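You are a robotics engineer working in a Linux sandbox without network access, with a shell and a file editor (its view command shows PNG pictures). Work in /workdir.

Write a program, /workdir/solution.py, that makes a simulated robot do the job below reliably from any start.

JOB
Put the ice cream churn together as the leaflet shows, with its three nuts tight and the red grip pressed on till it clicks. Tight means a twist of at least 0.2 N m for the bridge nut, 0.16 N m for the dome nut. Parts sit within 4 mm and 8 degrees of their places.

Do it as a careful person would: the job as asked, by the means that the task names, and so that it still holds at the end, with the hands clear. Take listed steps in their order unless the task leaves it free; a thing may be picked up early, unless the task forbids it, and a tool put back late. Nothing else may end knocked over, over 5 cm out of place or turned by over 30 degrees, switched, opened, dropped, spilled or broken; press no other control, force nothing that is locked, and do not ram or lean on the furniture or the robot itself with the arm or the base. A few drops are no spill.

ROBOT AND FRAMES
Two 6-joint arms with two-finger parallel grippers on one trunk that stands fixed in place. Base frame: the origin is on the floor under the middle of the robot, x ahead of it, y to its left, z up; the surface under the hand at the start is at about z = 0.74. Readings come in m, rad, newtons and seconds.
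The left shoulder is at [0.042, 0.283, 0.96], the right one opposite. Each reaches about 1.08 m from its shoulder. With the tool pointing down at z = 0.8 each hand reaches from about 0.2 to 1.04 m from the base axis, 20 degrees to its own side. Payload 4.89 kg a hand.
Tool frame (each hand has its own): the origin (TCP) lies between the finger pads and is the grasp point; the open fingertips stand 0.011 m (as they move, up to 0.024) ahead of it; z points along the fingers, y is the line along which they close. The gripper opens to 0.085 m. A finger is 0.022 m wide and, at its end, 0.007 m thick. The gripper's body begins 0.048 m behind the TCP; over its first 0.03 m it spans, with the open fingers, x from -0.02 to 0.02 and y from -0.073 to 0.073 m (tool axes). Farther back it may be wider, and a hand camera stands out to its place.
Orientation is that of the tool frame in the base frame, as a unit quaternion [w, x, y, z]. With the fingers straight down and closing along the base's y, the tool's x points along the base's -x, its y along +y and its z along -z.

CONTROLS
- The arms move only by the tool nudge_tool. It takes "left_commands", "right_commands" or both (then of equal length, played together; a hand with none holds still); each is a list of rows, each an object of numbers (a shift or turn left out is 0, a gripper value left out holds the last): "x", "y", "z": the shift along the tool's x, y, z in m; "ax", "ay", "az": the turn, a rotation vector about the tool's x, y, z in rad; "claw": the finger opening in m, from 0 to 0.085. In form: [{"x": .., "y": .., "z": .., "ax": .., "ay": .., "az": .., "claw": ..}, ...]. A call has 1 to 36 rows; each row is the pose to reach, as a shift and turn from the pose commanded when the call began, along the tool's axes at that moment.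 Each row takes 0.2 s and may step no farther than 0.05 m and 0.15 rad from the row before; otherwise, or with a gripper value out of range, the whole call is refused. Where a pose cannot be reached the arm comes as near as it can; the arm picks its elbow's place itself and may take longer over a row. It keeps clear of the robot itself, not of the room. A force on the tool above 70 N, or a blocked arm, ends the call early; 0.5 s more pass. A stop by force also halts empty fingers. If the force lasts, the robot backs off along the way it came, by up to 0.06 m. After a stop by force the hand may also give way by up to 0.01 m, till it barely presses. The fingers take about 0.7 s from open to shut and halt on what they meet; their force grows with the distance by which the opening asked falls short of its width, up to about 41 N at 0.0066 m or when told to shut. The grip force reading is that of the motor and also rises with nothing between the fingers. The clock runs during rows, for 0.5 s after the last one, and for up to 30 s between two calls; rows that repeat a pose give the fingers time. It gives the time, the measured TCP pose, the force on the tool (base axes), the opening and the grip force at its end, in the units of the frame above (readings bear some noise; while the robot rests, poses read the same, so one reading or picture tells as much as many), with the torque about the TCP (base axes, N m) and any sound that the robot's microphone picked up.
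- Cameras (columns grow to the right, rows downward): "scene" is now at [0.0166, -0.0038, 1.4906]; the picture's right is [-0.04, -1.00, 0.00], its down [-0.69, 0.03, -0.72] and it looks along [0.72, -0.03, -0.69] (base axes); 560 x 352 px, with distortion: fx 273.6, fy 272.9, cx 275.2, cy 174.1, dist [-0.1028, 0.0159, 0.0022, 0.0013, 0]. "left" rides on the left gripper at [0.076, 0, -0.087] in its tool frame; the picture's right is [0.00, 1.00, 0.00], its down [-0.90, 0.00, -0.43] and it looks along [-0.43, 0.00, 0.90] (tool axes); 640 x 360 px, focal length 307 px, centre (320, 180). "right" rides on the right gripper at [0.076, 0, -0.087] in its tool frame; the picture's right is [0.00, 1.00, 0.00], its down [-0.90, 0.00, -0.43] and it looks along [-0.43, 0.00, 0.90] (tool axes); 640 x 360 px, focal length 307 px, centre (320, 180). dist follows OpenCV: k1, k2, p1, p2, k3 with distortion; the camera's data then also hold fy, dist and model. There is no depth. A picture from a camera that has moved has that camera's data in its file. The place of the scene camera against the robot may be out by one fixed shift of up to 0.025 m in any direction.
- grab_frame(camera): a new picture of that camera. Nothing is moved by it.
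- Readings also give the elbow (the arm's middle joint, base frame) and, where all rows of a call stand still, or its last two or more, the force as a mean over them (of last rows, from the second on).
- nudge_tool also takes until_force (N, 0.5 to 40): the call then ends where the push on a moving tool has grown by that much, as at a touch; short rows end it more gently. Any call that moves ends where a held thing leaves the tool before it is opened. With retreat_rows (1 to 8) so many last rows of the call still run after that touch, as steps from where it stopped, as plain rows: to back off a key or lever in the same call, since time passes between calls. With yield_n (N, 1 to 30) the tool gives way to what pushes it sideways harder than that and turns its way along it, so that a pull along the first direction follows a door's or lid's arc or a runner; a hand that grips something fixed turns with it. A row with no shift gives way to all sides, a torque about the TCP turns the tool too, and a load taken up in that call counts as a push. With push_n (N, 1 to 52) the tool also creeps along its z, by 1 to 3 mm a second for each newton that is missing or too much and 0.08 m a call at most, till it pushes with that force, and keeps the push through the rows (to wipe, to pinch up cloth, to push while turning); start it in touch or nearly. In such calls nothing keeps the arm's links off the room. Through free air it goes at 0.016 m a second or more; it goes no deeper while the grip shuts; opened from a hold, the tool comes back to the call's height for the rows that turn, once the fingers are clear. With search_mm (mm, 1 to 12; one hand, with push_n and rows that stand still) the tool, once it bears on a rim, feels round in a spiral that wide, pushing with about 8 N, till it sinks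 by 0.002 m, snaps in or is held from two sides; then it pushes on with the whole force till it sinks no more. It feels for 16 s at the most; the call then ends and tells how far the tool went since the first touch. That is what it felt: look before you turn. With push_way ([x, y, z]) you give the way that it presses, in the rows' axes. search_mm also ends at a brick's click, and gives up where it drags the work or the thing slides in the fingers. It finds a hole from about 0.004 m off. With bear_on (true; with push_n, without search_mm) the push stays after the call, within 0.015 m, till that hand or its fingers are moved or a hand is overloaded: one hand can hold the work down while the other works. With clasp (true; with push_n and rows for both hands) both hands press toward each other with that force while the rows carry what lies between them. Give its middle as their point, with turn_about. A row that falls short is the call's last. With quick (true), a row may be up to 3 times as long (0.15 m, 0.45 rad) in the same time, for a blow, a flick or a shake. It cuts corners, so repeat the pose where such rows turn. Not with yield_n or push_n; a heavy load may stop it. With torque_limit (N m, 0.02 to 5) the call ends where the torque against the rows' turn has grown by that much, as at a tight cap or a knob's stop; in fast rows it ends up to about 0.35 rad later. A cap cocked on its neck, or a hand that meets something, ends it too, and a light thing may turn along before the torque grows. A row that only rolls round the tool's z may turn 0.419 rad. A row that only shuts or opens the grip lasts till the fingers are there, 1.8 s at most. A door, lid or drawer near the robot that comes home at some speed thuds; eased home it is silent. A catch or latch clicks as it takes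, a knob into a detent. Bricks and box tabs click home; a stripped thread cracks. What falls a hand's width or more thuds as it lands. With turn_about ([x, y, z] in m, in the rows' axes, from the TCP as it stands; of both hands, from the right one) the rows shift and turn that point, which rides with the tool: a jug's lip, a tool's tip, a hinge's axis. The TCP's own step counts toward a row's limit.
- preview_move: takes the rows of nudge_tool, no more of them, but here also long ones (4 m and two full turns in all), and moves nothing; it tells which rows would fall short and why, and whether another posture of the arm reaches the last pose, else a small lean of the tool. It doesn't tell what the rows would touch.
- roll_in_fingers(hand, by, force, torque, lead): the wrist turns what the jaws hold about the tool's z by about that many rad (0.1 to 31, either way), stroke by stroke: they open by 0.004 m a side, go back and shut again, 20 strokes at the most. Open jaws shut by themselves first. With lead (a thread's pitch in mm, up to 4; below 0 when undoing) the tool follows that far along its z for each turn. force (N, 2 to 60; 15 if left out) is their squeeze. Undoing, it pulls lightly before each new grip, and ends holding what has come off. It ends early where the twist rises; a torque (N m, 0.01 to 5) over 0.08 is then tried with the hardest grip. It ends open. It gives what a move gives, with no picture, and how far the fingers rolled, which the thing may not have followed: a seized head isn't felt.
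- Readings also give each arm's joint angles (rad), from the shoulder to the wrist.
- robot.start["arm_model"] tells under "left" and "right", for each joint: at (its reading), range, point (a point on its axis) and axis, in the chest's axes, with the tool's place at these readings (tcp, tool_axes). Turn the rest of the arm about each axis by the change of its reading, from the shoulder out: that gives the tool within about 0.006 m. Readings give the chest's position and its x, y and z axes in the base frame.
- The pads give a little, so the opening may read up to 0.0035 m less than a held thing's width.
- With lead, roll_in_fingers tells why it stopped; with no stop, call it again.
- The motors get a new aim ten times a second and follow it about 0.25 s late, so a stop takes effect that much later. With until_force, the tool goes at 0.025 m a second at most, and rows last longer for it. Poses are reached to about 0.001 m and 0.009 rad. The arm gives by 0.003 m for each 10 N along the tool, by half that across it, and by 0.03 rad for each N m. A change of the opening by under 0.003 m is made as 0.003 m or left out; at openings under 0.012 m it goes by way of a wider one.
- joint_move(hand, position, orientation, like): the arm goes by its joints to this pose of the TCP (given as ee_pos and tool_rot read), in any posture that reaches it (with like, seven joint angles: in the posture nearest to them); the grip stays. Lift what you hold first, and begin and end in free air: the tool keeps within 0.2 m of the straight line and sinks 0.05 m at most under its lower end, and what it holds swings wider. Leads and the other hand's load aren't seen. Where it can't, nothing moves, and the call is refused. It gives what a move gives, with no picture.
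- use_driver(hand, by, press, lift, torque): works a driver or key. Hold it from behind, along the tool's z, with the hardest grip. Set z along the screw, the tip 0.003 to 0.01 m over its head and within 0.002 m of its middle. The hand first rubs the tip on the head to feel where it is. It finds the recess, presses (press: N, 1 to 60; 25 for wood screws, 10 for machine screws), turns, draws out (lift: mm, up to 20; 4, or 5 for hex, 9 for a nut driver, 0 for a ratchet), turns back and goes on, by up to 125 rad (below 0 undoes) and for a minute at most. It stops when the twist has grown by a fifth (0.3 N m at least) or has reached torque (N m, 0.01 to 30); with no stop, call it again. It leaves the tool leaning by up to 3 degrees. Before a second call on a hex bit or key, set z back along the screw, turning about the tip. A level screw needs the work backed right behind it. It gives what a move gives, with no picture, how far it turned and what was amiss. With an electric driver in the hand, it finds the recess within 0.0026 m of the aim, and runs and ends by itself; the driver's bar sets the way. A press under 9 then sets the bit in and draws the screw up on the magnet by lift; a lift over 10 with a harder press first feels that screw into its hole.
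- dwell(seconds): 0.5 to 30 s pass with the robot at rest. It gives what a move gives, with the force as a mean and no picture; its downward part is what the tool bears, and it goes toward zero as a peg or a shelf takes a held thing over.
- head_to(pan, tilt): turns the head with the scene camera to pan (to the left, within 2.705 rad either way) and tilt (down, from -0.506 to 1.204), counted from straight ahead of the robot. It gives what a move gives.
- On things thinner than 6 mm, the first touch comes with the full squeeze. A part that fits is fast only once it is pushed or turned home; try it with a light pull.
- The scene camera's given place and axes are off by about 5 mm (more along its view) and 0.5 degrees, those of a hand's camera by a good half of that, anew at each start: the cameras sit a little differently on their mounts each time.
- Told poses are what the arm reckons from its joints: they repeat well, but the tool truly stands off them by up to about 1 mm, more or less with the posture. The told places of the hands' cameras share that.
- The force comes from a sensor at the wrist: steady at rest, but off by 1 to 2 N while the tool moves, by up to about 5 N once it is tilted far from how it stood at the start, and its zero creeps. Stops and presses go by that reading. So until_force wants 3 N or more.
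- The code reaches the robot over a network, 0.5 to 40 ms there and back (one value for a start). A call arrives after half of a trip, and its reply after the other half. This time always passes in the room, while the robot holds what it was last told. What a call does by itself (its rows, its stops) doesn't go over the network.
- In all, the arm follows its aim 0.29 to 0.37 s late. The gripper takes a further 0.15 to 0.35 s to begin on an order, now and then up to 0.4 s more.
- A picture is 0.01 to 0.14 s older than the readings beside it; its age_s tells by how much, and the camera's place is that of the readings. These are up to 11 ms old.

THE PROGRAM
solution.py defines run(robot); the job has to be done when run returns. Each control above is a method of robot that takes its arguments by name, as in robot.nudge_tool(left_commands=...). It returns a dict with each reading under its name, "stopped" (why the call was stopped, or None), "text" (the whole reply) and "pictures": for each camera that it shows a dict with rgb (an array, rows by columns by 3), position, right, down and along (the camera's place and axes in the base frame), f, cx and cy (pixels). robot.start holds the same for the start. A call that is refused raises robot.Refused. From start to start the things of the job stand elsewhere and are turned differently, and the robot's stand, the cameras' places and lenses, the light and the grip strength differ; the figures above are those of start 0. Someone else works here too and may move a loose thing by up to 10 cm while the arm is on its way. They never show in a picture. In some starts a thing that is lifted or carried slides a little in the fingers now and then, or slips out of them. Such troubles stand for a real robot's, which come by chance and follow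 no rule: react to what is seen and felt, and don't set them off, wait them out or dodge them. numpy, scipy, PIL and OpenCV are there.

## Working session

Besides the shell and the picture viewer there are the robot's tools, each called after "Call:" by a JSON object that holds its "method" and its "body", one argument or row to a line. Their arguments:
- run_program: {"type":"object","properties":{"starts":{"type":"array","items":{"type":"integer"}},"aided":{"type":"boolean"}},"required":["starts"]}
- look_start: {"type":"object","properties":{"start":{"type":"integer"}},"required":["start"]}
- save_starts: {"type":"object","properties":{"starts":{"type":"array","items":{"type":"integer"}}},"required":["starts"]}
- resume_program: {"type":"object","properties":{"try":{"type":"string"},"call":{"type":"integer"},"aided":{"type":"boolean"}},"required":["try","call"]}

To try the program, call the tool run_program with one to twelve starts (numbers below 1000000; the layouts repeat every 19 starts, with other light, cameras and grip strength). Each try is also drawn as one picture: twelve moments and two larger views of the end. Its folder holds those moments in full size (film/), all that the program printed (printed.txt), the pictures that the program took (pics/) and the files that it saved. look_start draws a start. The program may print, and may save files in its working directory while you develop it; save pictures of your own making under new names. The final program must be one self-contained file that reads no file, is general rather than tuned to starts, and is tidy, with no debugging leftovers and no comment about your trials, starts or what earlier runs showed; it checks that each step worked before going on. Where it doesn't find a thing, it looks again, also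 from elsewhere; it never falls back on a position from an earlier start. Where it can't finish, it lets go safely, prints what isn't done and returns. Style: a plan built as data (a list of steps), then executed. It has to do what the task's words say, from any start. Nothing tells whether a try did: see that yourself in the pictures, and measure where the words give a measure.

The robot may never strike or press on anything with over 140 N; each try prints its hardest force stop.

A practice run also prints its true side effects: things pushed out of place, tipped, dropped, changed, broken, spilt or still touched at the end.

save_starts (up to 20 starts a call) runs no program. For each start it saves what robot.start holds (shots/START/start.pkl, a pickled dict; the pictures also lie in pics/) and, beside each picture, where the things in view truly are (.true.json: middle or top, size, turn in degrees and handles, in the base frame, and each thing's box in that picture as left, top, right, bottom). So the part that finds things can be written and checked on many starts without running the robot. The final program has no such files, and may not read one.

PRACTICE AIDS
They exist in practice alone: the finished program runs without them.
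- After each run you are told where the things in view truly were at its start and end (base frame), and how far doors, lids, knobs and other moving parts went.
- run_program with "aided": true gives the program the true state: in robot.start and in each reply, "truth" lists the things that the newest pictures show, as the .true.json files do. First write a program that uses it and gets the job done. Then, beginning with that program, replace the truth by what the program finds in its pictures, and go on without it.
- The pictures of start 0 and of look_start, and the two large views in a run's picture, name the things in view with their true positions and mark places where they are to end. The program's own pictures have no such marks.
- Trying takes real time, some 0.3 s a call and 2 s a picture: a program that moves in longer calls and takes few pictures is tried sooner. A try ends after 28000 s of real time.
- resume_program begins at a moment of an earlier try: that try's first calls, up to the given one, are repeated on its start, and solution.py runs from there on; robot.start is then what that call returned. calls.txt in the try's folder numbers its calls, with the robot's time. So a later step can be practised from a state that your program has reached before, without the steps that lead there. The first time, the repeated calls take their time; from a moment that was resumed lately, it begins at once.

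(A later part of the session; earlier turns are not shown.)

View /workdir/v/a.png

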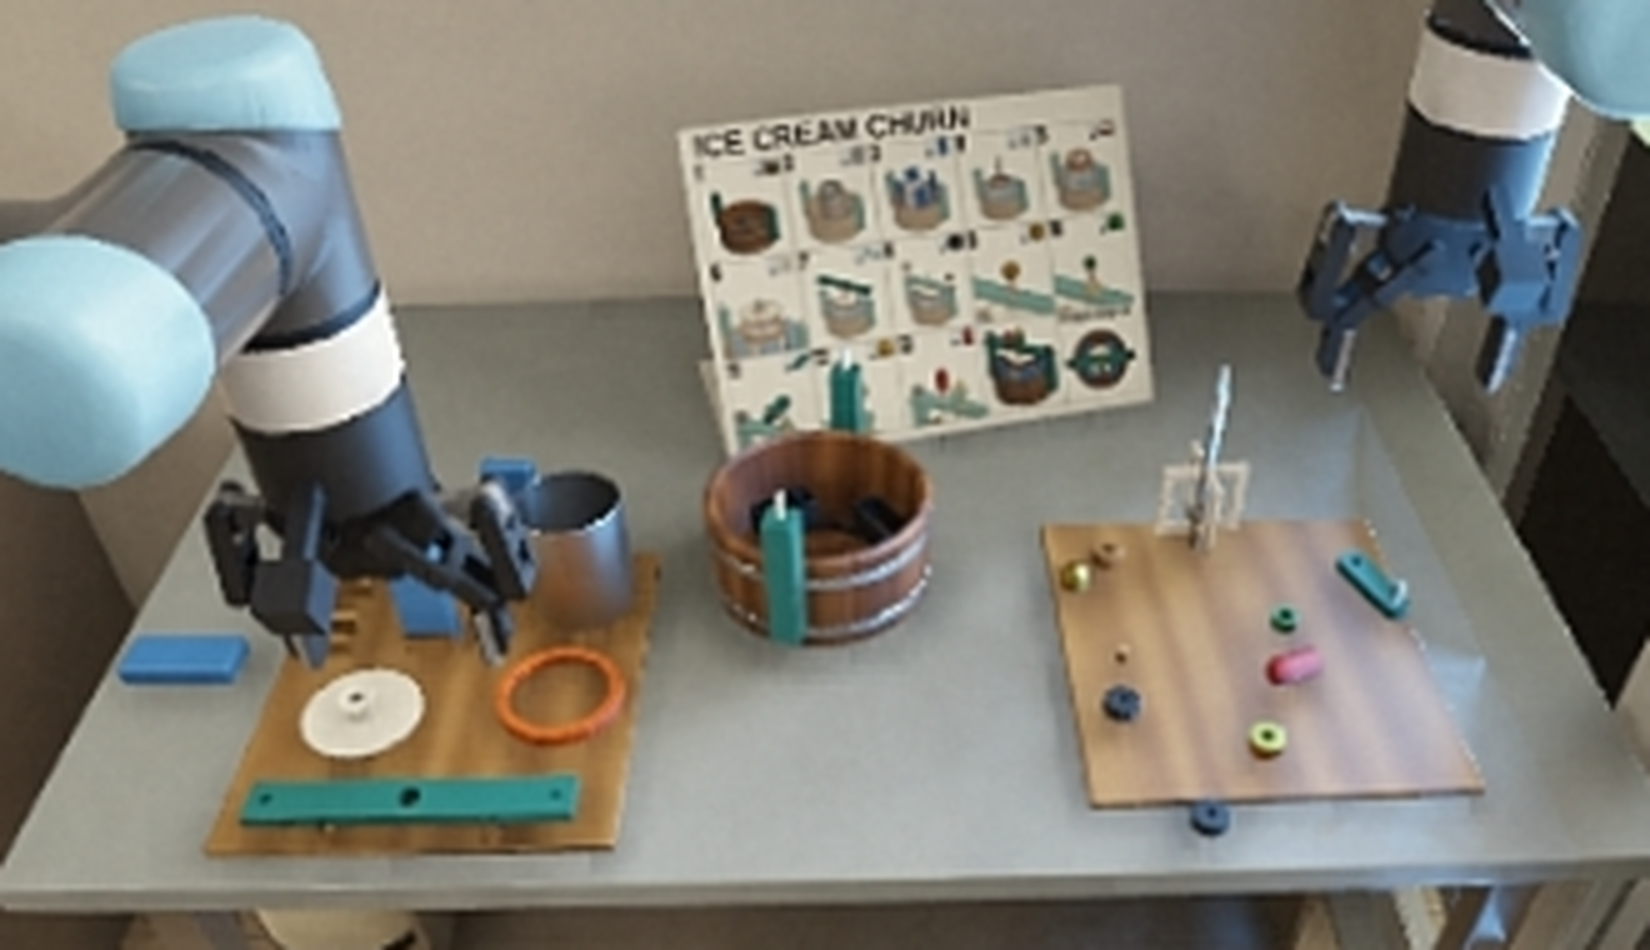

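View /workdir/v/m0.png

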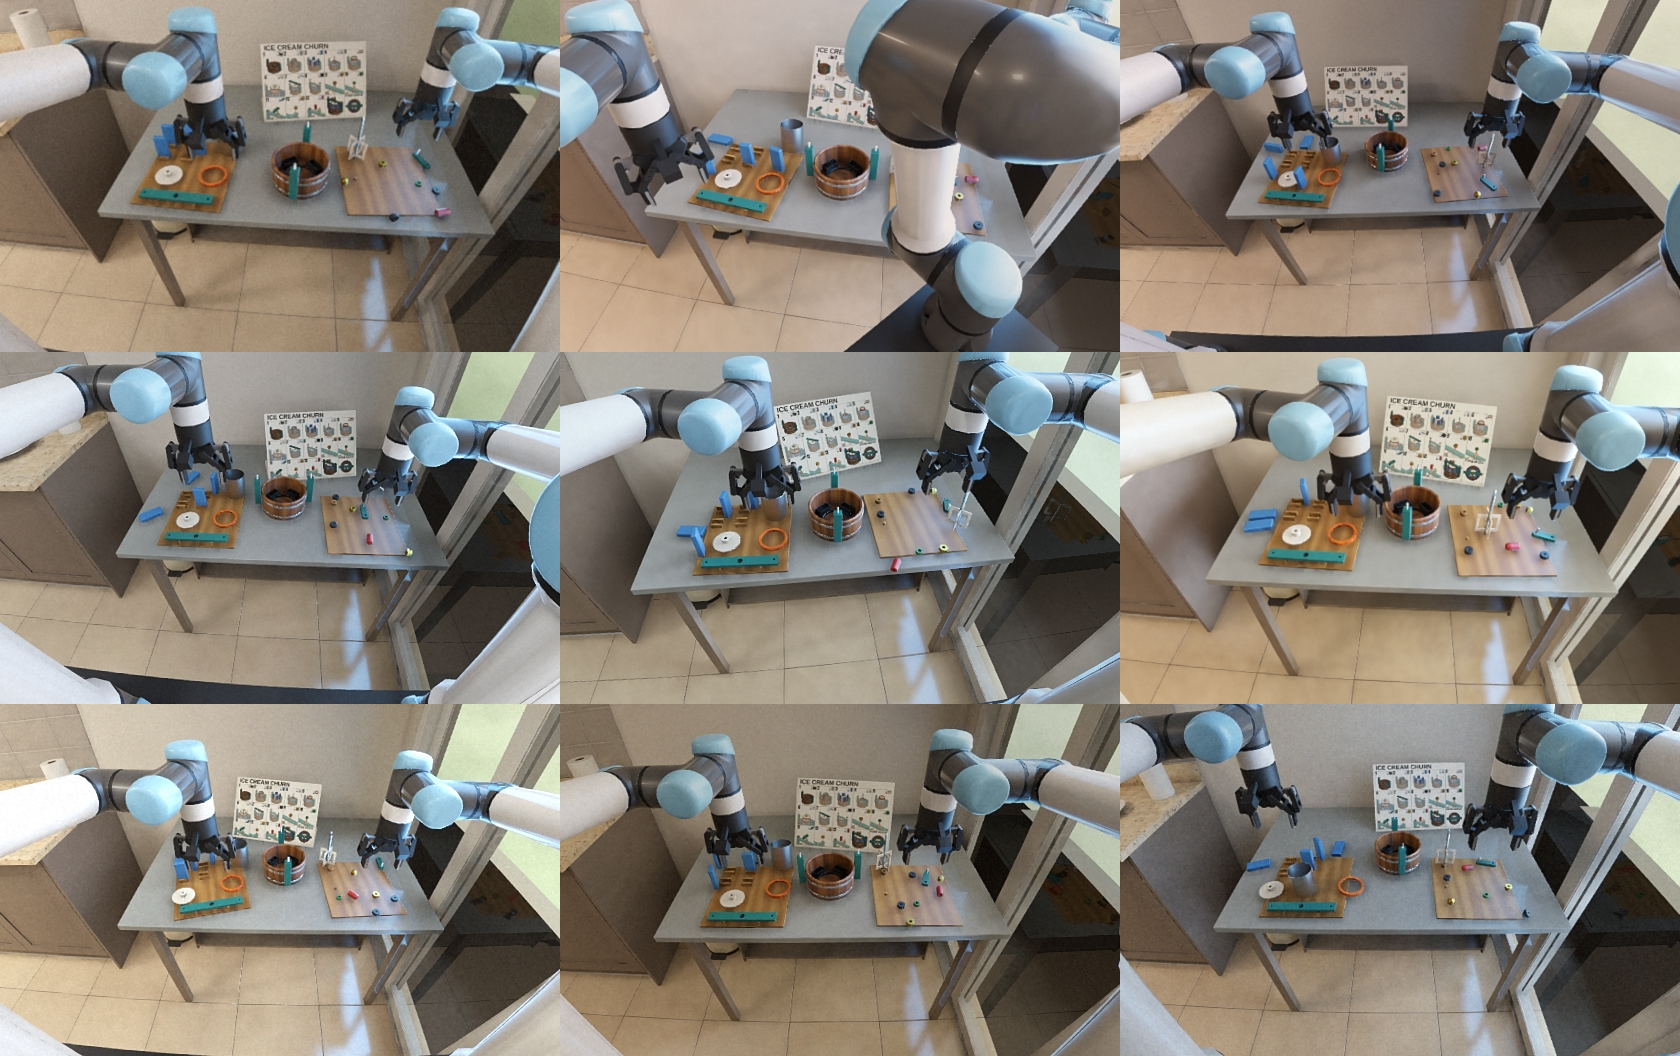

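View /workdir/v/m1.png

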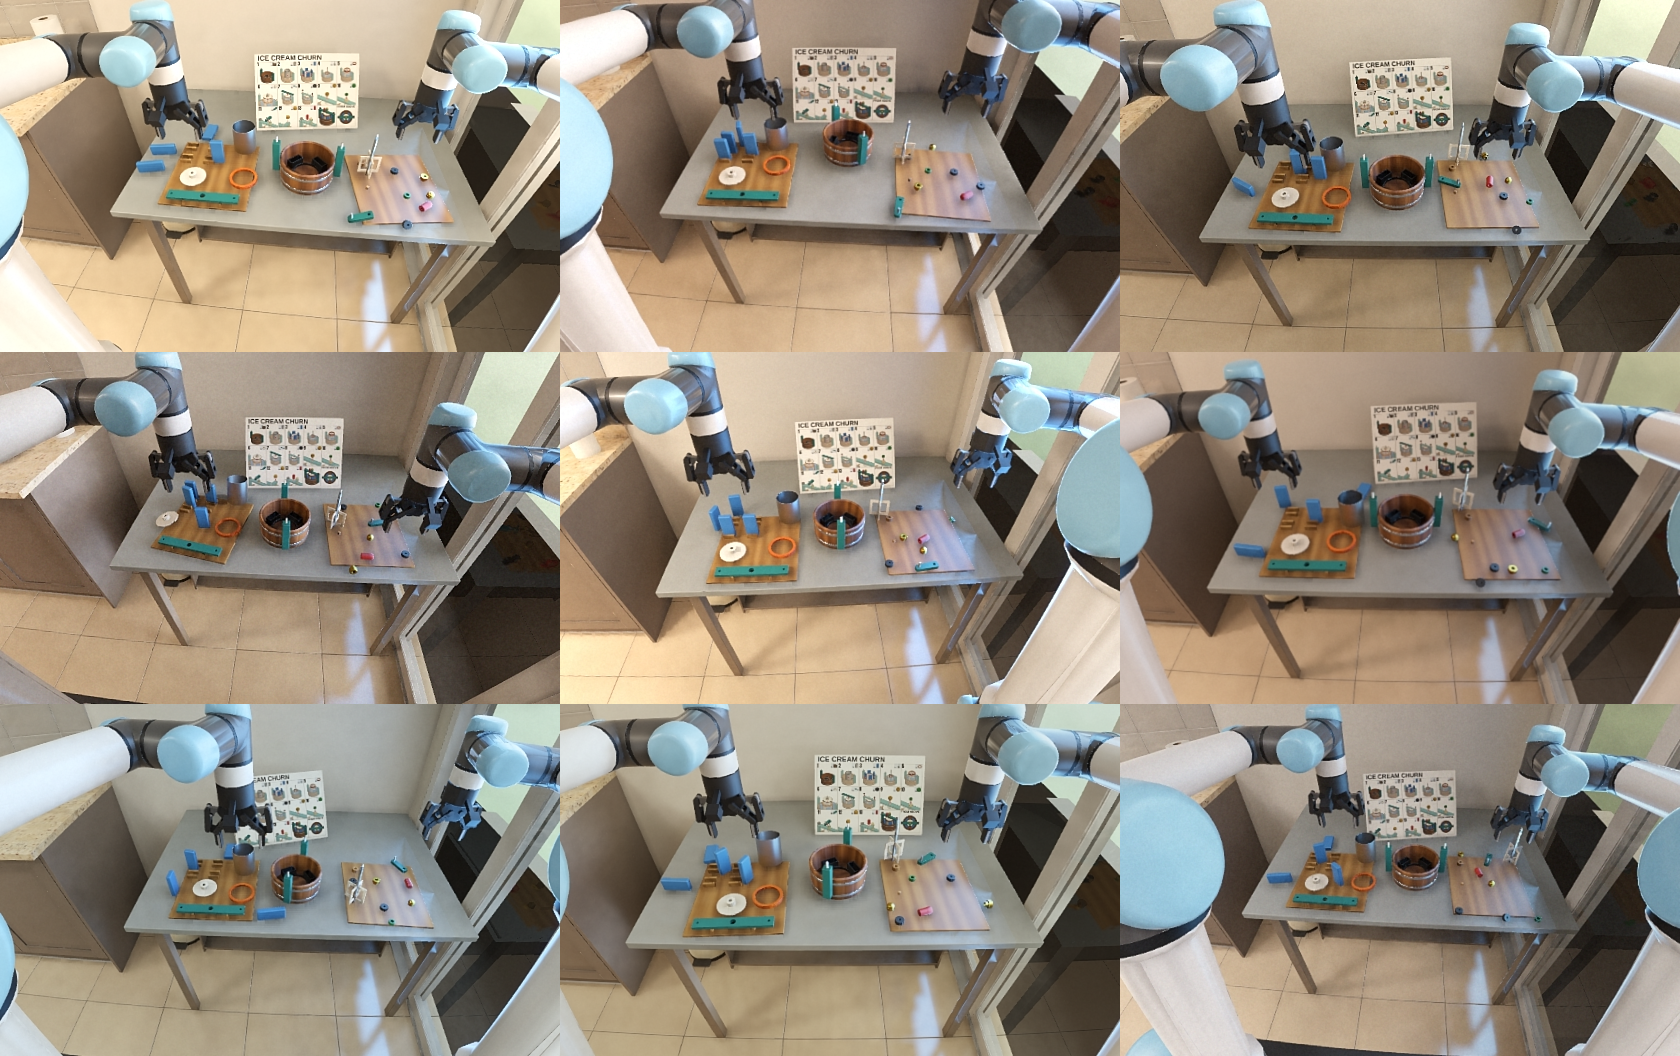

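```bash
cd /workdir; python3 -c "
import json,collections,pickle
T=collections.defaultdict(list)
for i in range(19):
    seen=set()
    for c in ['scene','left','right']:
        for t in json.load(open(f'shots/{i}/pics/000_{c}.true.json'))['things']:
            key=(t['name'],tuple(t['centre']))
            if key in seen: continue
            seen.add(key)
            T[t['name']].append((i,t))
for n,l in T.items():
    print('==',n,len(l), l[0][1]['size'], set(k for i,t in l for k in t))
    for i,t in l: print(i,*t['centre'],t['yaw'],t['tilt'],*t['foot_top_z'], '' if t['size']==l[0][1]['size'] else t['size'], end=' | ')
    print()
for i in range(19):
    d=pickle.load(open(f'shots/{i}/start.pkl','rb'))
    print(i,d['left_ee_pos'],d['left_tool_rot'],d['right_ee_pos'],d['right_tool_rot'],d['chest position'],d['head pan, tilt'])
"
```

```text
== churn tub 19 [0.23, 0.184, 0.161] {'centre', 'yaw', 'tilt', 'foot_top_z', 'size', 'box', 'name'}
0 0.895 0.034 0.82 -13.0 0 0.74 0.901  | 1 0.76 -0.004 0.82 170.0 0 0.74 0.901  | 2 0.604 -0.528 0.82 -132.0 0 0.74 0.901  | 3 0.875 -0.004 0.82 -12.0 0 0.74 0.901  | 4 0.865 0.008 0.82 96.0 0 0.74 0.901  | 5 0.796 -0.077 0.82 177.0 0 0.74 0.901  | 6 0.852 0.006 0.82 -9.0 0 0.74 0.901  | 7 0.887 -0.002 0.82 -173.0 0 0.74 0.901  | 8 0.831 0.02 0.82 -85.0 0 0.74 0.901  | 9 0.924 -0.008 0.82 -172.0 0 0.74 0.901  | 10 0.8 -0.005 0.82 -93.0 0 0.74 0.901  | 11 0.911 0.024 0.82 -151.0 0 0.74 0.901  | 12 0.783 0.006 0.82 -89.0 0 0.74 0.901  | 13 0.778 0.012 0.82 -177.0 0 0.74 0.901  | 14 0.822 -0.083 0.82 0.0 0 0.74 0.901  | 15 0.83 -0.025 0.82 -89.0 0 0.74 0.901  | 16 0.796 -0.021 0.82 163.0 0 0.74 0.901  | 17 0.837 0.002 0.82 -18.0 0 0.74 0.901  | 18 0.817 -0.007 0.82 -88.0 0 0.74 0.901  | 
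== cream can 19 [0.084, 0.084, 0.1] {'centre', 'yaw', 'tilt', 'foot_top_z', 'size', 'box', 'name'}
0 0.861 0.227 0.798 -90.0 0 0.748 0.848  | 1 0.887 0.247 0.798 89.0 0 0.748 0.848  | 2 0.859 -0.493 0.794 -144.0 6 0.739 0.849  | 3 0.861 0.235 0.798 -97.0 0 0.748 0.848  | 4 0.927 0.215 0.798 97.0 0 0.748 0.848  | 5 0.86 0.132 0.798 -93.0 0 0.748 0.848  | 6 0.894 0.192 0.798 22.0 0 0.748 0.848  | 7 0.943 0.197 0.798 129.0 0 0.748 0.848  | 8 0.951 0.217 0.796 46.0 10 0.736 0.856  | 9 0.743 0.33 0.798 -119.0 0 0.748 0.848  | 10 0.925 0.229 0.798 -52.0 0 0.748 0.848  | 11 0.927 0.289 0.798 78.0 0 0.748 0.848  | 12 0.909 0.237 0.798 169.0 0 0.748 0.848  | 13 0.948 0.211 0.796 114.0 10 0.736 0.856  | 14 0.906 0.101 0.798 -153.0 0 0.748 0.848  | 15 0.872 0.158 0.798 -93.0 0 0.748 0.848  | 16 0.88 0.18 0.798 -90.0 0 0.748 0.848  | 17 0.939 0.238 0.797 -17.0 11 0.737 0.856  | 18 0.907 0.199 0.798 -112.0 0 0.748 0.848  | 
== freezer pack 76 [0.044, 0.018, 0.095] {'centre', 'yaw', 'tilt', 'foot_top_z', 'size', 'box', 'name'}
0 0.946 0.465 0.787 88.0 0 0.74 0.835  | 0 0.934 0.292 0.787 -96.0 0 0.74 0.835  | 0 0.797 0.545 0.749 -2.0 90 0.74 0.758  | 0 0.816 0.342 0.795 -90.0 0 0.748 0.843  | 1 0.896 0.467 0.795 -93.0 0 0.748 0.843  | 1 1.016 0.443 0.749 128.0 90 0.74 0.758  | 1 0.826 0.471 0.795 -93.0 0 0.748 0.843  | 1 0.855 0.348 0.795 89.0 0 0.748 0.843  | 2 1.071 -0.282 0.749 -55.0 90 0.74 0.758  | 2 0.774 -0.382 0.795 25.0 0 0.748 0.843  | 2 0.902 -0.178 0.795 -100.0 0 0.748 0.843  | 2 0.86 -0.311 0.795 -142.0 0 0.748 0.843  | 3 0.769 0.475 0.795 173.0 0 0.748 0.843  | 3 0.952 0.535 0.762 -106.0 90 0.74 0.784  | 3 1.004 0.387 0.749 -93.0 90 0.74 0.758  | 3 0.708 0.332 0.795 166.0 0 0.748 0.843  | 4 0.935 0.305 0.795 -8.0 0 0.748 0.843  | 4 1.04 0.451 0.749 68.0 90 0.74 0.758  | 4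 0.778 0.548 0.749 -142.0 90 0.74 0.758  | 4 0.835 0.345 0.795 -90.0 0 0.748 0.843  | 5 0.876 0.302 0.795 171.0 0 0.748 0.843  | 5 0.699 0.364 0.795 10.0 0 0.748 0.843  | 5 0.914 0.209 0.795 168.0 0 0.748 0.843  | 5 0.8 0.422 0.749 -9.0 90 0.74 0.758  | 6 0.803 0.521 0.749 12.0 90 0.74 0.758  | 6 1.003 0.277 0.749 79.0 90 0.74 0.758  | 6 0.859 0.527 0.749 -171.0 90 0.74 0.758  | 6 0.932 0.385 0.795 -166.0 0 0.748 0.843  | 7 0.973 0.485 0.749 -74.0 90 0.74 0.758  | 7 0.898 0.39 0.795 -166.0 0 0.748 0.843  | 7 0.819 0.42 0.795 -76.0 0 0.748 0.843  | 7 0.939 0.317 0.795 -172.0 0 0.748 0.843  | 8 0.947 0.478 0.787 135.0 0 0.74 0.835  | 8 0.902 0.34 0.795 -90.0 0 0.748 0.843  | 8 1.004 0.344 0.749 -77.0 90 0.74 0.758  | 8 0.816 0.459 0.795 17.0 0 0.748 0.843  | 9 0.89 0.56 0.749 -161.0 90 0.74 0.758  | 9 0.934 0.309 0.795 43.0 0 0.748 0.843  | 9 0.998 0.246 0.749 87.0 90 0.74 0.758  | 9 0.863 0.338 0.795 -92.0 0 0.748 0.843  | 10 0.871 0.534 0.762 -82.0 90 0.74 0.784  | 10 0.774 0.545 0.762 103.0 90 0.74 0.784  | 10 1.011 0.389 0.749 87.0 90 0.74 0.758  | 10 0.836 0.311 0.795 94.0 0 0.748 0.843  | 11 0.871 0.456 0.795 -89.0 0 0.748 0.843  | 11 0.925 0.429 0.795 -164.0 0 0.748 0.843  | 11 0.829 0.467 0.795 -89.0 0 0.748 0.843  | 11 0.863 0.374 0.795 -80.0 0 0.748 0.843  | 12 0.864 0.354 0.795 -87.0 0 0.748 0.843  | 12 1.001 0.407 0.749 -68.0 90 0.74 0.758  | 12 0.776 0.534 0.762 -136.0 90 0.74 0.784  | 12 0.837 0.275 0.795 -92.0 0 0.748 0.843  | 13 0.936 0.399 0.795 -102.0 0 0.748 0.843  | 13 0.919 0.316 0.795 -102.0 0 0.748 0.843  | 13 0.896 0.399 0.795 64.0 0 0.748 0.843  | 13 0.775 0.315 0.795 -88.0 0 0.748 0.843  | 14 0.874 0.373 0.787 164.0 0 0.74 0.835  | 14 0.949 0.311 0.787 97.0 0 0.74 0.835  | 14 0.818 0.316 0.795 -91.0 0 0.748 0.843  | 14 0.817 0.231 0.795 -91.0 0 0.748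 0.843  | 15 0.952 0.422 0.787 -85.0 0 0.74 0.835  | 15 0.863 0.284 0.795 -91.0 0 0.748 0.843  | 15 1.037 0.14 0.749 -105.0 90 0.74 0.758  | 15 0.707 0.469 0.762 -97.0 90 0.74 0.784  | 16 0.874 0.388 0.795 -103.0 0 0.748 0.843  | 16 0.747 0.428 0.787 179.0 0 0.74 0.835  | 16 0.997 0.258 0.749 -88.0 90 0.74 0.758  | 16 0.64 0.062 0.762 100.0 90 0.74 0.784  | 17 0.973 0.465 0.749 -81.0 90 0.74 0.758  | 17 0.873 0.385 0.795 139.0 0 0.748 0.843  | 17 0.797 0.53 0.762 88.0 90 0.74 0.784  | 17 0.828 0.298 0.795 -24.0 0 0.748 0.843  | 18 0.745 0.523 0.762 98.0 90 0.74 0.784  | 18 0.743 0.283 0.795 50.0 0 0.748 0.843  | 18 0.998 0.391 0.749 -84.0 90 0.74 0.758  | 18 0.866 0.382 0.795 118.0 0 0.748 0.843  | 
== churn dasher 19 [0.072, 0.072, 0.177] {'centre', 'yaw', 'tilt', 'foot_top_z', 'size', 'box', 'name'}
0 0.918 -0.284 0.836 -84.0 0 0.748 0.925  | 1 0.87 -0.195 0.836 46.0 0 0.748 0.925  | 2 0.493 -0.69 0.836 -51.0 0 0.748 0.925  | 3 0.793 -0.416 0.836 173.0 0 0.748 0.925  | 4 1.06 -0.419 0.767 -92.0 90 0.716 0.818  | 5 0.722 -0.48 0.836 140.0 0 0.748 0.925  | 6 0.79 -0.23 0.836 -89.0 0 0.748 0.925  | 7 0.927 -0.192 0.836 -34.0 0 0.748 0.925  | 8 0.905 -0.191 0.836 30.0 0 0.748 0.925  | 9 0.881 -0.19 0.836 -91.0 0 0.748 0.925  | 10 0.821 -0.215 0.836 93.0 0 0.748 0.925  | 11 0.858 -0.172 0.836 -92.0 0 0.748 0.925  | 12 0.926 -0.218 0.836 172.0 0 0.748 0.925  | 13 0.803 -0.174 0.836 -30.0 0 0.748 0.925  | 14 0.887 -0.24 0.836 80.0 0 0.748 0.925  | 15 0.935 -0.226 0.836 -29.0 0 0.748 0.925  | 16 0.714 -0.225 0.836 -129.0 0 0.748 0.925  | 17 0.932 -0.19 0.836 111.0 0 0.748 0.925  | 18 0.911 -0.41 0.836 -162.0 0 0.748 0.925  | 
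== rim ring 19 [0.094, 0.092, 0.013] {'centre', 'yaw', 'tilt', 'foot_top_z', 'size', 'box', 'name'}
0 0.741 0.229 0.754 -90.0 0 0.748 0.761  | 1 0.74 0.278 0.754 -93.0 0 0.748 0.761  | 2 0.724 -0.322 0.754 -142.0 0 0.748 0.761  | 3 0.75 0.232 0.754 -177.0 0 0.748 0.761  | 4 0.76 0.232 0.754 -90.0 0 0.748 0.761  | 5 0.727 0.136 0.754 51.0 0 0.748 0.761  | 6 0.767 0.227 0.754 -92.0 0 0.748 0.761  | 7 0.795 0.21 0.754 -76.0 0 0.748 0.761  | 8 0.794 0.213 0.754 -85.0 0 0.748 0.761  | 9 0.761 0.164 0.753 -96.0 8 0.739 0.767  | 10 0.754 0.206 0.754 153.0 0 0.748 0.761  | 11 0.802 0.271 0.754 -90.0 0 0.748 0.761  | 12 0.737 0.204 0.754 -31.0 0 0.748 0.761  | 13 0.77 0.223 0.754 84.0 0 0.748 0.761  | 14 0.74 0.119 0.754 -91.0 0 0.748 0.761  | 15 0.76 0.182 0.754 -90.0 0 0.748 0.761  | 16 0.74 0.175 0.754 89.0 0 0.748 0.761  | 17 0.748 0.22 0.754 -87.0 0 0.748 0.761  | 18 0.75 0.188 0.754 12.0 0 0.748 0.761  | 
== churn lid 19 [0.09, 0.09, 0.025] {'centre', 'yaw', 'tilt', 'foot_top_z', 'size', 'box', 'name'}
0 0.726 0.377 0.76 -90.0 0 0.748 0.773  | 1 0.733 0.426 0.76 -93.0 0 0.748 0.773  | 2 0.831 -0.219 0.76 -142.0 0 0.748 0.773  | 3 0.745 0.4 0.76 -97.0 0 0.748 0.773  | 4 0.745 0.38 0.76 -90.0 0 0.748 0.773  | 5 0.732 0.288 0.76 -93.0 0 0.748 0.773  | 6 0.758 0.375 0.76 -92.0 0 0.748 0.773  | 7 0.719 0.393 0.76 -162.0 0 0.748 0.773  | 8 0.742 0.376 0.76 -90.0 0 0.748 0.773  | 9 0.74 0.454 0.76 -80.0 0 0.748 0.773  | 10 0.745 0.38 0.76 -90.0 0 0.748 0.773  | 11 0.74 0.415 0.76 -89.0 0 0.748 0.773  | 12 0.734 0.375 0.76 -92.0 0 0.748 0.773  | 13 0.805 0.474 0.759 -85.0 10 0.737 0.78  | 14 0.728 0.288 0.76 -121.0 0 0.748 0.773  | 15 0.745 0.33 0.76 -90.0 0 0.748 0.773  | 16 0.761 0.316 0.76 89.0 0 0.748 0.773  | 17 0.714 0.327 0.76 90.0 0 0.748 0.773  | 18 0.737 0.371 0.76 -91.0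 0 0.748 0.773  | 
== churn bridge 19 [0.234, 0.034, 0.01] {'centre', 'yaw', 'tilt', 'foot_top_z', 'size', 'box', 'name'}
0 0.633 0.317 0.761 -90.0 0 0.756 0.766  | 1 0.637 0.372 0.761 -93.0 0 0.756 0.766  | 2 0.726 -0.183 0.761 -142.0 0 0.756 0.766  | 3 0.646 0.352 0.761 -97.0 0 0.756 0.766  | 4 0.652 0.32 0.761 -90.0 0 0.756 0.766  | 5 0.636 0.233 0.761 -93.0 0 0.756 0.766  | 6 0.663 0.319 0.761 -92.0 0 0.756 0.766  | 7 0.668 0.269 0.761 -76.0 0 0.756 0.766  | 8 0.649 0.316 0.761 -90.0 0 0.756 0.766  | 9 0.652 0.32 0.761 -90.0 0 0.756 0.766  | 10 0.652 0.32 0.761 -90.0 0 0.756 0.766  | 11 0.649 0.353 0.761 -89.0 0 0.756 0.766  | 12 0.639 0.318 0.761 -92.0 0 0.756 0.766  | 13 0.666 0.342 0.761 -102.0 0 0.756 0.766  | 14 0.633 0.208 0.761 -91.0 0 0.756 0.766  | 15 0.652 0.27 0.761 -90.0 0 0.756 0.766  | 16 0.652 0.27 0.761 -90.0 0 0.756 0.766  | 17 0.636 0.303 0.761 -87.0 0 0.756 0.766  | 18 0.643 0.312 0.761 -91.0 0 0.756 0.766  | 
== brass bush 19 [0.026, 0.025, 0.02] {'centre', 'yaw', 'tilt', 'foot_top_z', 'size', 'box', 'name'}
0 0.674 -0.292 0.758 -37.0 0 0.748 0.768  | 1 0.835 -0.284 0.758 60.0 0 0.748 0.768  | 2 0.307 -0.769 0.758 140.0 0 0.748 0.768  | 3 0.812 -0.29 0.758 -36.0 0 0.748 0.768  | 4 0.836 -0.273 0.758 65.0 0 0.748 0.768  | 5 0.622 -0.398 0.758 145.0 0 0.748 0.768  | 6 0.93 -0.362 0.758 91.0 0 0.748 0.768  | 7 0.729 -0.361 0.758 179.0 0 0.748 0.768  | 8 0.617 -0.244 0.758 -50.0 0 0.748 0.768  | 9 0.748 -0.407 0.758 130.0 0 0.748 0.768  | 10 0.815 -0.412 0.758 -122.0 0 0.748 0.768  | 11 0.719 -0.211 0.758 -138.0 0 0.748 0.768  | 12 0.958 -0.332 0.752 -87.0 90 0.74 0.765  | 13 0.6 -0.219 0.752 -89.0 90 0.735 0.77  | 14 0.759 -0.309 0.758 -64.0 0 0.748 0.768  | 15 0.644 -0.339 0.758 21.0 0 0.748 0.768  | 16 0.817 -0.328 0.758 63.0 0 0.748 0.768  | 17 0.715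 -0.459 0.752 -179.0 90 0.735 0.77  | 18 0.948 -0.205 0.75 -85.0 0 0.74 0.76  | 
== short spacer 19 [0.021, 0.021, 0.012] {'centre', 'yaw', 'tilt', 'foot_top_z', 'size', 'box', 'name'}
0 0.815 -0.339 0.754 29.0 0 0.748 0.759  | 1 0.753 -0.391 0.754 143.0 0 0.748 0.759  | 2 0.329 -0.686 0.754 -28.0 0 0.748 0.759  | 3 0.917 -0.284 0.754 97.0 0 0.748 0.759  | 4 0.799 -0.402 0.754 -177.0 0 0.748 0.759  | 5 0.625 -0.321 0.754 46.0 0 0.748 0.759  | 6 0.938 -0.308 0.754 106.0 0 0.748 0.759  | 7 0.72 -0.216 0.754 -129.0 0 0.748 0.759  | 8 0.708 -0.286 0.754 -45.0 0 0.748 0.759  | 9 0.715 -0.318 0.754 57.0 0 0.748 0.759  | 10 0.728 -0.337 0.754 49.0 0 0.748 0.759  | 11 0.805 -0.258 0.754 -180.0 0 0.748 0.759  | 12 0.721 -0.432 0.754 -66.0 0 0.748 0.759  | 13 0.938 -0.372 0.754 -77.0 0 0.748 0.759  | 14 0.855 -0.527 0.75 75.0 34 0.739 0.762  | 15 0.648 -0.443 0.754 60.0 0 0.748 0.759  | 16 0.623 -0.34 0.754 -28.0 0 0.748 0.759  | 17 0.832 -0.242 0.754 -130.0 0 0.748 0.759  | 18 0.612 -0.441 0.746 73.0 0 0.74 0.751  | 
== churn crank 19 [0.078, 0.025, 0.033] {'centre', 'yaw', 'tilt', 'foot_top_z', 'size', 'box', 'name'}
0 0.856 -0.424 0.764 -160.0 0 0.748 0.781  | 1 0.871 -0.432 0.763 30.0 15 0.74 0.787  | 2 0.385 -0.806 0.764 -152.0 0 0.748 0.781  | 3 0.692 -0.406 0.764 32.0 0 0.748 0.781  | 4 0.83 -0.32 0.764 0.0 0 0.748 0.781  | 5 0.837 -0.495 0.762 159.0 14 0.74 0.785  | 6 0.782 -0.421 0.763 84.0 10 0.74 0.787  | 7 0.938 -0.44 0.764 176.0 0 0.748 0.781  | 8 0.843 -0.352 0.764 -17.0 0 0.748 0.781  | 9 0.894 -0.361 0.764 79.0 0 0.748 0.781  | 10 0.625 -0.174 0.764 102.0 11 0.74 0.787  | 11 0.634 -0.141 0.764 168.0 0 0.748 0.781  | 12 0.812 -0.176 0.764 -116.0 0 0.748 0.781  | 13 0.829 -0.349 0.764 105.0 0 0.748 0.781  | 14 0.625 -0.357 0.764 99.0 0 0.748 0.781  | 15 0.854 -0.491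 0.764 -124.0 11 0.74 0.788  | 16 0.919 -0.447 0.764 30.0 0 0.748 0.781  | 17 0.935 -0.311 0.764 127.0 0 0.748 0.781  | 18 0.918 -0.318 0.764 158.0 0 0.748 0.781  | 
== bridge nut 38 [0.028, 0.028, 0.018] {'centre', 'yaw', 'tilt', 'foot_top_z', 'size', 'box', 'name'}
0 0.717 -0.193 0.757 -54.0 0 0.748 0.766  | 0 0.612 -0.241 0.749 -76.0 0 0.74 0.758  | 1 0.726 -0.441 0.75 -118.0 8 0.738 0.762  | 1 0.611 -0.282 0.753 112.0 90 0.735 0.771  | 2 0.562 -0.774 0.757 -71.0 0 0.748 0.766  | 2 0.2 -0.724 0.757 20.0 0 0.748 0.766  | 3 0.643 -0.194 0.757 162.0 0 0.748 0.766  | 3 0.806 -0.238 0.757 -58.0 0 0.748 0.766  | 4 0.741 -0.185 0.757 -4.0 0 0.748 0.766  | 4 0.908 -0.213 0.757 179.0 0 0.748 0.766  | 5 0.926 -0.384 0.757 -179.0 0 0.748 0.766  | 5 0.805 -0.236 0.757 4.0 0 0.748 0.766  | 6 0.705 -0.166 0.757 41.0 0 0.748 0.766  | 6 0.693 -0.393 0.757 134.0 0 0.748 0.766  | 7 0.641 -0.339 0.757 -55.0 0 0.748 0.766  | 7 0.711 -0.432 0.757 15.0 0 0.748 0.766  | 8 0.859 -0.301 0.757 -5.0 0 0.748 0.766  | 8 0.696 -0.228 0.757 -69.0 0 0.748 0.766  | 9 0.631 -0.438 0.751 35.0 43 0.732 0.77  | 9 0.801 -0.19 0.757 -16.0 0 0.748 0.766  | 10 0.838 -0.314 0.757 101.0 0 0.748 0.766  | 10 0.611 -0.314 0.751 -142.0 46 0.732 0.771  | 11 0.797 -0.347 0.757 20.0 0 0.748 0.766  | 11 0.733 -0.423 0.757 162.0 0 0.748 0.766  | 12 0.74 -0.347 0.757 150.0 0 0.748 0.766  | 12 0.607 -0.356 0.751 -53.0 43 0.732 0.77  | 13 0.668 -0.41 0.757 -142.0 0 0.748 0.766  | 13 0.908 -0.224 0.757 10.0 0 0.748 0.766  | 14 0.64 -0.235 0.757 -138.0 0 0.748 0.766  | 14 0.934 -0.416 0.75 -8.0 8 0.739 0.761  | 15 0.652 -0.287 0.757 110.0 0 0.748 0.766  | 15 0.605 -0.239 0.751 -81.0 43 0.732 0.77  | 16 0.683 -0.327 0.757 -167.0 0 0.748 0.766  | 16 0.812 -0.239 0.757 103.0 0 0.748 0.766  | 17 0.828 -0.37 0.757 86.0 0 0.748 0.766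  | 17 0.645 -0.172 0.757 65.0 0 0.748 0.766  | 18 0.609 -0.324 0.751 143.0 43 0.732 0.77  | 18 0.623 -0.162 0.757 -8.0 0 0.748 0.766  | 
== dome nut 19 [0.024, 0.024, 0.02] {'centre', 'yaw', 'tilt', 'foot_top_z', 'size', 'box', 'name'}
0 0.87 -0.174 0.758 -123.0 0 0.748 0.767  | 1 0.746 -0.149 0.758 -160.0 0 0.748 0.767  | 2 0.36 -0.644 0.758 34.0 0 0.748 0.767  | 3 0.636 -0.347 0.758 -130.0 0 0.748 0.767  | 4 0.621 -0.442 0.758 -38.0 0 0.748 0.767  | 5 0.924 -0.472 0.758 157.0 0 0.748 0.767  | 6 0.913 -0.404 0.758 179.0 0 0.748 0.767  | 7 0.87 -0.305 0.758 -10.0 0 0.748 0.767  | 8 0.839 -0.409 0.758 -119.0 0 0.748 0.767  | 9 0.685 -0.19 0.758 -149.0 0 0.748 0.767  | 10 0.737 -0.417 0.758 -118.0 0 0.748 0.767  | 11 0.946 -0.301 0.75 -69.0 0 0.74 0.759  | 12 0.821 -0.386 0.758 -14.0 0 0.748 0.767  | 13 0.747 -0.303 0.758 -27.0 0 0.748 0.767  | 14 0.696 -0.365 0.758 -139.0 0 0.748 0.767  | 15 0.788 -0.184 0.754 -2.0 24 0.74 0.768  | 16 0.712 -0.434 0.758 38.0 0 0.748 0.767  | 17 0.704 -0.154 0.758 132.0 0 0.748 0.767  | 18 0.771 -0.304 0.758 111.0 0 0.748 0.767  | 
0 [0.5134, 0.2255, 1.0222] [0.0, 0.0, 1.0, 0.0] [0.6756, -0.3229, 1.0764] [0.0, 0.0, 1.0, 0.0] [0.0001, 0.0, 0.96] [-0.037, 0.768]
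1 [0.5265, 0.1924, 1.0351] [0.0, 0.0, 1.0, 0.0] [0.6714, -0.2916, 1.01] [-0.001, 0.001, 1.0, 0.002] [0.0, -0.0001, 0.96] [0.072, 0.766]
2 [0.4704, -0.0594, 1.1074] [0.0, 0.0, 1.0, 0.0] [0.2052, -0.7906, 1.0758] [0.0, 0.0, 1.0, 0.0] [-0.0001, 0.0, 0.96] [-0.651, 0.761]
3 [0.5269, 0.1919, 1.0943] [0.0, 0.0, 1.0, 0.001] [0.5505, -0.287, 1.0647] [0.001, 0.0, 1.0, 0.0] [0.0001, -0.0, 0.9599] [-0.03, 0.764]
4 [0.5251, 0.1959, 1.1116] [0.0, -0.001, 1.0, 0.0] [0.5908, -0.2691, 1.0116] [0.001, 0.0, 1.0, 0.0] [0.0, -0.0001, 0.9602] [0.056, 0.787]
5 [0.5516, 0.0991, 1.0491] [0.0, 0.0, 1.0, 0.0] [0.5241, -0.2912, 1.0793] [0.0, 0.0, 1.0, 0.0] [0.0, 0.0, 0.96] [-0.112, 0.759]
6 [0.5459, 0.128, 1.0387] [0.0, 0.0, 1.0, 0.0] [0.5581, -0.2465, 1.0335] [0.001, 0.0, 1.0, 0.0] [0.0001, 0.0001, 0.96] [0.047, 0.74]
7 [0.5241, 0.1985, 1.0661] [0.0, 0.0, 1.0, 0.0] [0.5785, -0.265, 1.036] [0.0, 0.0, 1.0, 0.0] [0.0001, -0.0, 0.96] [0.019, 0.724]
8 [0.5666, 0.2304, 1.0608] [0.001, 0.001, 1.0, -0.001] [0.5623, -0.2232, 1.0635] [0.0, 0.0, 1.0, 0.0] [0.0, -0.0001, 0.9599] [-0.002, 0.716]
9 [0.61, 0.2978, 1.1139] [0.0, 0.0, 1.0, 0.0] [0.5181, -0.2134, 1.1135] [0.001, 0.0, 1.0, 0.001] [0.0001, 0.0001, 0.9599] [0.0, 0.74]
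10 [0.5915, 0.3121, 1.0498] [0.0, 0.0, 1.0, 0.0] [0.6706, -0.2725, 1.0317] [0.0, 0.0, 1.0, 0.0] [0.0002, -0.0001, 0.9601] [0.099, 0.757]
11 [0.627, 0.2504, 1.0804] [0.0, -0.002, 1.0, 0.0] [0.6499, -0.254, 1.0972] [0.0, 0.0, 1.0, 0.0] [0.0001, 0.0001, 0.9601] [0.061, 0.763]
12 [0.5067, 0.239, 1.0973] [-0.001, 0.0, 1.0, 0.0] [0.6161, -0.2338, 1.0339] [0.0, 0.0, 1.0, 0.0] [-0.0, 0.0001, 0.9599] [0.014, 0.74]
13 [0.5617, 0.2458, 1.0938] [0.001, 0.0, 1.0, 0.0] [0.5262, -0.2829, 1.0199] [0.0, -0.001, 1.0, -0.001] [-0.0002, -0.0001, 0.9601] [0.047, 0.766]
14 [0.5848, 0.1973, 1.1069] [0.0, -0.002, 1.0, 0.001] [0.6389, -0.4262, 1.0698] [0.0, 0.0, 1.0, 0.0] [0.0001, 0.0, 0.96] [-0.068, 0.731]
15 [0.6962, 0.3115, 1.0239] [0.0, 0.001, 1.0, 0.0] [0.6565, -0.2985, 1.0155] [0.0, 0.0, 1.0, 0.0] [-0.0, -0.0001, 0.96] [0.016, 0.75]
16 [0.5471, 0.1226, 1.1165] [0.0, 0.0, 1.0, 0.0] [0.663, -0.405, 1.0765] [0.0, 0.0, 1.0, 0.0] [0.0001, 0.0, 0.96] [0.045, 0.742]
17 [0.6494, 0.2409, 1.061] [0.0, 0.001, 1.0, 0.0] [0.6482, -0.287, 1.0485] [0.0, 0.0, 1.0, 0.0] [-0.0001, 0.0002, 0.9599] [-0.003, 0.742]
18 [0.6458, 0.2158, 1.0836] [0.0, 0.0, 1.0, 0.0] [0.6617, -0.2773, 1.0483] [0.001, 0.0, 1.0, -0.001] [0.0001, 0.0001, 0.96] [0.058, 0.757]
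```

```bash
mkdir -p /workdir/dev; cd /workdir; cat > dev/base0.py <<'EOF'
import numpy as np, pickle
from scipy.spatial.transform import Rotation as Rot
def q2R(q): return Rot.from_quat([q[1],q[2],q[3],q[0]]).as_matrix()
def R2q(R):
    q=Rot.from_matrix(R).as_quat(); return [float(q[3]),float(q[0]),float(q[1]),float(q[2])]
def Rz(a): return Rot.from_rotvec([0,0,a]).as_matrix()
def Ry(a): return Rot.from_rotvec([0,a,0]).as_matrix()
def Rx(a): return Rot.from_rotvec([a,0,0]).as_matrix()
DOWN=np.diag([-1.,1,-1])
CAM=np.array([0.076,0,-0.087])
class Bot:
    def __init__(s,robot):
        s.r=robot; s.last=robot.start
        s.p={h:np.array(s.last[h+'_ee_pos']) for h in ('left','right')}
        s.R={h:q2R(s.last[h+'_tool_rot']) for h in ('left','right')}
    def sync(s,h):
        s.p[h]=np.array(s.last[h+'_ee_pos']); s.R[h]=q2R(s.last[h+'_tool_rot'])
    def move(s,h,p,R=None,claw=None,step=0.04,**kw):
        s.sync(h)
        p0,R0=s.p[h],s.R[h]
        if R is None: R=R0
        d=R0.T@(np.array(p)-p0); rv=Rot.from_matrix(R0.T@R).as_rotvec()
        n=int(max(1,np.ceil(np.linalg.norm(d)/step),np.ceil(np.linalg.norm(rv)/0.13)))
        rows=[]
        for i in range(1,n+1):
            f=i/n; r=dict(zip(('x','y','z','ax','ay','az'),map(float,np.r_[d*f,rv*f])))
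            if claw is not None: r['claw']=claw
            rows.append(r)
        s.last=s.r.nudge_tool(**{h+'_commands':rows},**kw)
        if s.last['stopped']: print('stopped',s.last['stopped'])
        return s.last
    def look(s,h,target,dist,R):
        al=R@np.array([-0.43,0,0.903])
        c=np.array(target)-al*dist
        s.move(h,c-R@CAM,R)
        return s.r.grab_frame(camera=h)
EOF
cat dev/base0.py > solution.py; cat >> solution.py <<'EOF'
def run(robot):
    b=Bot(robot)
    R=Ry(-0.75)@DOWN
    b.move('left',[0.55,0.35,1.1])
    b.move('right',[0.7,-0.1,1.12],R)
    print(b.last['text'])
    print(b.last.keys())
    r=b.look('right',[1.13,-0.04,0.88],0.33,R)
    print(r['text'])
    print(r.keys())
    for y in (0.06,-0.04,-0.14):
        for z,x in ((0.97,1.17),(0.88,1.13)):
            b.look('right',[x,y,z],0.2,R)
EOF
```

```text
(no output)
```

Call:
{"method": "run_program", "body": {
  "starts": [10],
  "aided": true
}}

```text
start 10: the program ran to its end; ended at 12 s after 16 calls; force stops 0; side effects: none; picture: runs/002_start10/film.png
truly, at the start (base frame, m): churn tub middle [0.8, -0.005, 0.82], turned -93.0 degrees; cream can middle [0.925, 0.229, 0.798], turned -52.0 degrees; freezer pack middle [0.871, 0.534, 0.762], turned -82.0 degrees; freezer pack middle [0.774, 0.545, 0.762], turned 103.0 degrees; freezer pack middle [1.011, 0.389, 0.749], turned 87.0 degrees; freezer pack middle [0.836, 0.311, 0.795], turned 94.0 degrees; churn dasher middle [0.821, -0.215, 0.836], turned 93.0 degrees; rim ring middle [0.754, 0.206, 0.754], turned 153.0 degrees; churn lid middle [0.745, 0.38, 0.76], turned -90.0 degrees; churn bridge middle [0.652, 0.32, 0.761], turned -90.0 degrees; brass bush middle [0.815, -0.412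, 0.758], turned -122.0 degrees; short spacer middle [0.728, -0.337, 0.754], turned 49.0 degrees; churn crank middle [0.625, -0.174, 0.764], turned 102.0 degrees; bridge nut middle [0.838, -0.314, 0.757], turned 101.0 degrees; bridge nut middle [0.611, -0.314, 0.751], turned -142.0 degrees; dome nut middle [0.737, -0.417, 0.758], turned -118.0 degrees
truly, at the end (base frame, m): churn tub middle [0.8, -0.005, 0.82], turned -93.0 degrees; cream can middle [0.925, 0.229, 0.798], turned -52.0 degrees; freezer pack middle [0.871, 0.534, 0.762], turned -82.0 degrees; freezer pack middle [0.774, 0.545, 0.762], turned 103.0 degrees; freezer pack middle [1.011, 0.389, 0.749], turned 87.0 degrees; freezer pack middle [0.836, 0.311, 0.795], turned 94.0 degrees; churn dasher middle [0.821, -0.215, 0.836], turned 93.0 degrees; rim ring middle [0.754, 0.206, 0.754], turned 153.0 degrees; churn lid middle [0.745, 0.38, 0.76], turned -90.0 degrees; churn bridge middle [0.652, 0.32, 0.761], turned -90.0 degrees; churn crank middle [0.625, -0.174, 0.764], turned 102.0 degrees; churn leaflet middle [1.176, 0.009, 0.873], turned -82.0 degrees; churn fittings board middle [0.78, -0.308, 0.751], turned -83.0 degrees; churn parts board middle [0.78, 0.32, 0.752], turned -90.0 degrees
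t: 3.0
left_ee_pos: [0.5497, 0.3505, 1.0992]
left_tool_rot: [0.0, 0.0, 1.0, 0.0]
left_force: [0.0, -0.3, -0.3]
left_wrist_torque: [0.05, 0.0, -0.02]
left_grip_width: 0.0852
left_grasp_force: 0.0
left_joint angles: [-0.133, -0.031, 0.0, 1.714, 1.682, 1.571, -0.133]
left_elbow: [0.048, 0.4111, 1.385]
right_ee_pos: [0.7, -0.1, 1.1205]
right_tool_rot: [0.363, 0.001, 0.932, -0.002]
right_force: [1.3, -0.3, 2.1]
right_wrist_torque: [0.08, 0.31, 0.03]
right_grip_width: 0.0852
right_grasp_force: 0.1
right_joint angles: [0.358, 0.274, 0.0, 1.651, 2.635, 1.815, 0.269]
right_elbow: [0.165, -0.3731, 1.369]
right joints allow a turn about the tool's z of: [2.793, -3.316]
chest position: [0.0002, 0.0, 0.9601]
chest axes: [[1.0, 0.0, 0.0], [0.0, 1.0, 0.0], [0.0, 0.0, 1.0]]
head pan, tilt: [0.099, 0.757]
dict_keys(['stopped', 'text', 't', 'left_ee_pos', 'left_tool_rot', 'left_force', 'left_wrist_torque', 'left_grip_width', 'left_grasp_force', 'left_joint angles', 'left_elbow', 'right_ee_pos', 'right_tool_rot', 'right_force', 'right_wrist_torque', 'right_grip_width', 'right_grasp_force', 'right_joint angles', 'right_elbow', "right joints allow a turn about the tool's z of", 'chest position', 'chest axes', 'head pan, tilt', 'truth', 'pictures'])
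taken
dict_keys(['stopped', 'text', 'taken', 'truth', 'pictures'])
```

```bash
cd /workdir; ls -R runs/002_start10 | head -80; cat runs/002_start10/calls.txt
```

```text
runs/002_start10:
calls.txt
film
film.png
pics
printed.txt
solution.py

runs/002_start10/film:
00_0s.png
01_0s.png
02_5s.png
03_5s.png
04_5s.png
05_5s.png
06_10s.png
07_10s.png
08_10s.png
09_10s.png
10_12s.png
11_12s.png

runs/002_start10/pics:
000_left.json
000_left.png
000_right.json
000_right.png
000_scene.json
000_scene.png
005_right.json
005_right.png
007_right.json
007_right.png
009_right.json
009_right.png
011_right.json
011_right.png
013_right.json
013_right.png
016_right.json
016_right.png
018_right.json
018_right.png
1 1.1 s nudge_tool
2 3.0 s nudge_tool
3 5.0 s nudge_tool
4 5.0 s grab_frame
5 6.5 s nudge_tool
6 6.5 s grab_frame
7 7.4 s nudge_tool
8 7.4 s grab_frame
9 8.2 s nudge_tool
10 8.3 s grab_frame
11 9.2 s nudge_tool
12 9.2 s grab_frame
13 10.1 s nudge_tool
14 10.1 s grab_frame
15 11.5 s nudge_tool
16 11.6 s grab_frame
```

```bash
cd /workdir; cat > dev/mont.py <<'EOF'
import sys
from PIL import Image, ImageDraw
# mont.py out cols scale rot files...
out,cols,scale,rot=sys.argv[1],int(sys.argv[2]),float(sys.argv[3]),int(sys.argv[4])
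ims=[]
for f in sys.argv[5:]:
    im=Image.open(f).convert('RGB').rotate(rot,expand=True)
    im=im.resize((int(im.width*scale),int(im.height*scale)),Image.LANCZOS)
    ImageDraw.Draw(im).text((3,3),f.split('/')[-1],fill=(255,255,0))
    ims.append(im)
w=max(i.width for i in ims);h=max(i.height for i in ims)
W=Image.new('RGB',(w*cols,h*((len(ims)+cols-1)//cols)))
for i,im in enumerate(ims): W.paste(im,(w*(i%cols),h*(i//cols)))
W.save(out)
EOF
P=runs/002_start10/pics; python3 dev/mont.py v/a.png 2 1.3 180 $P/007_right.png $P/009_right.png $P/011_right.png $P/013_right.png $P/016_right.png $P/018_right.png;  python3 dev/mont.py v/b.png 1 2.5 180 $P/005_right.png
```

```text
(no output)
```

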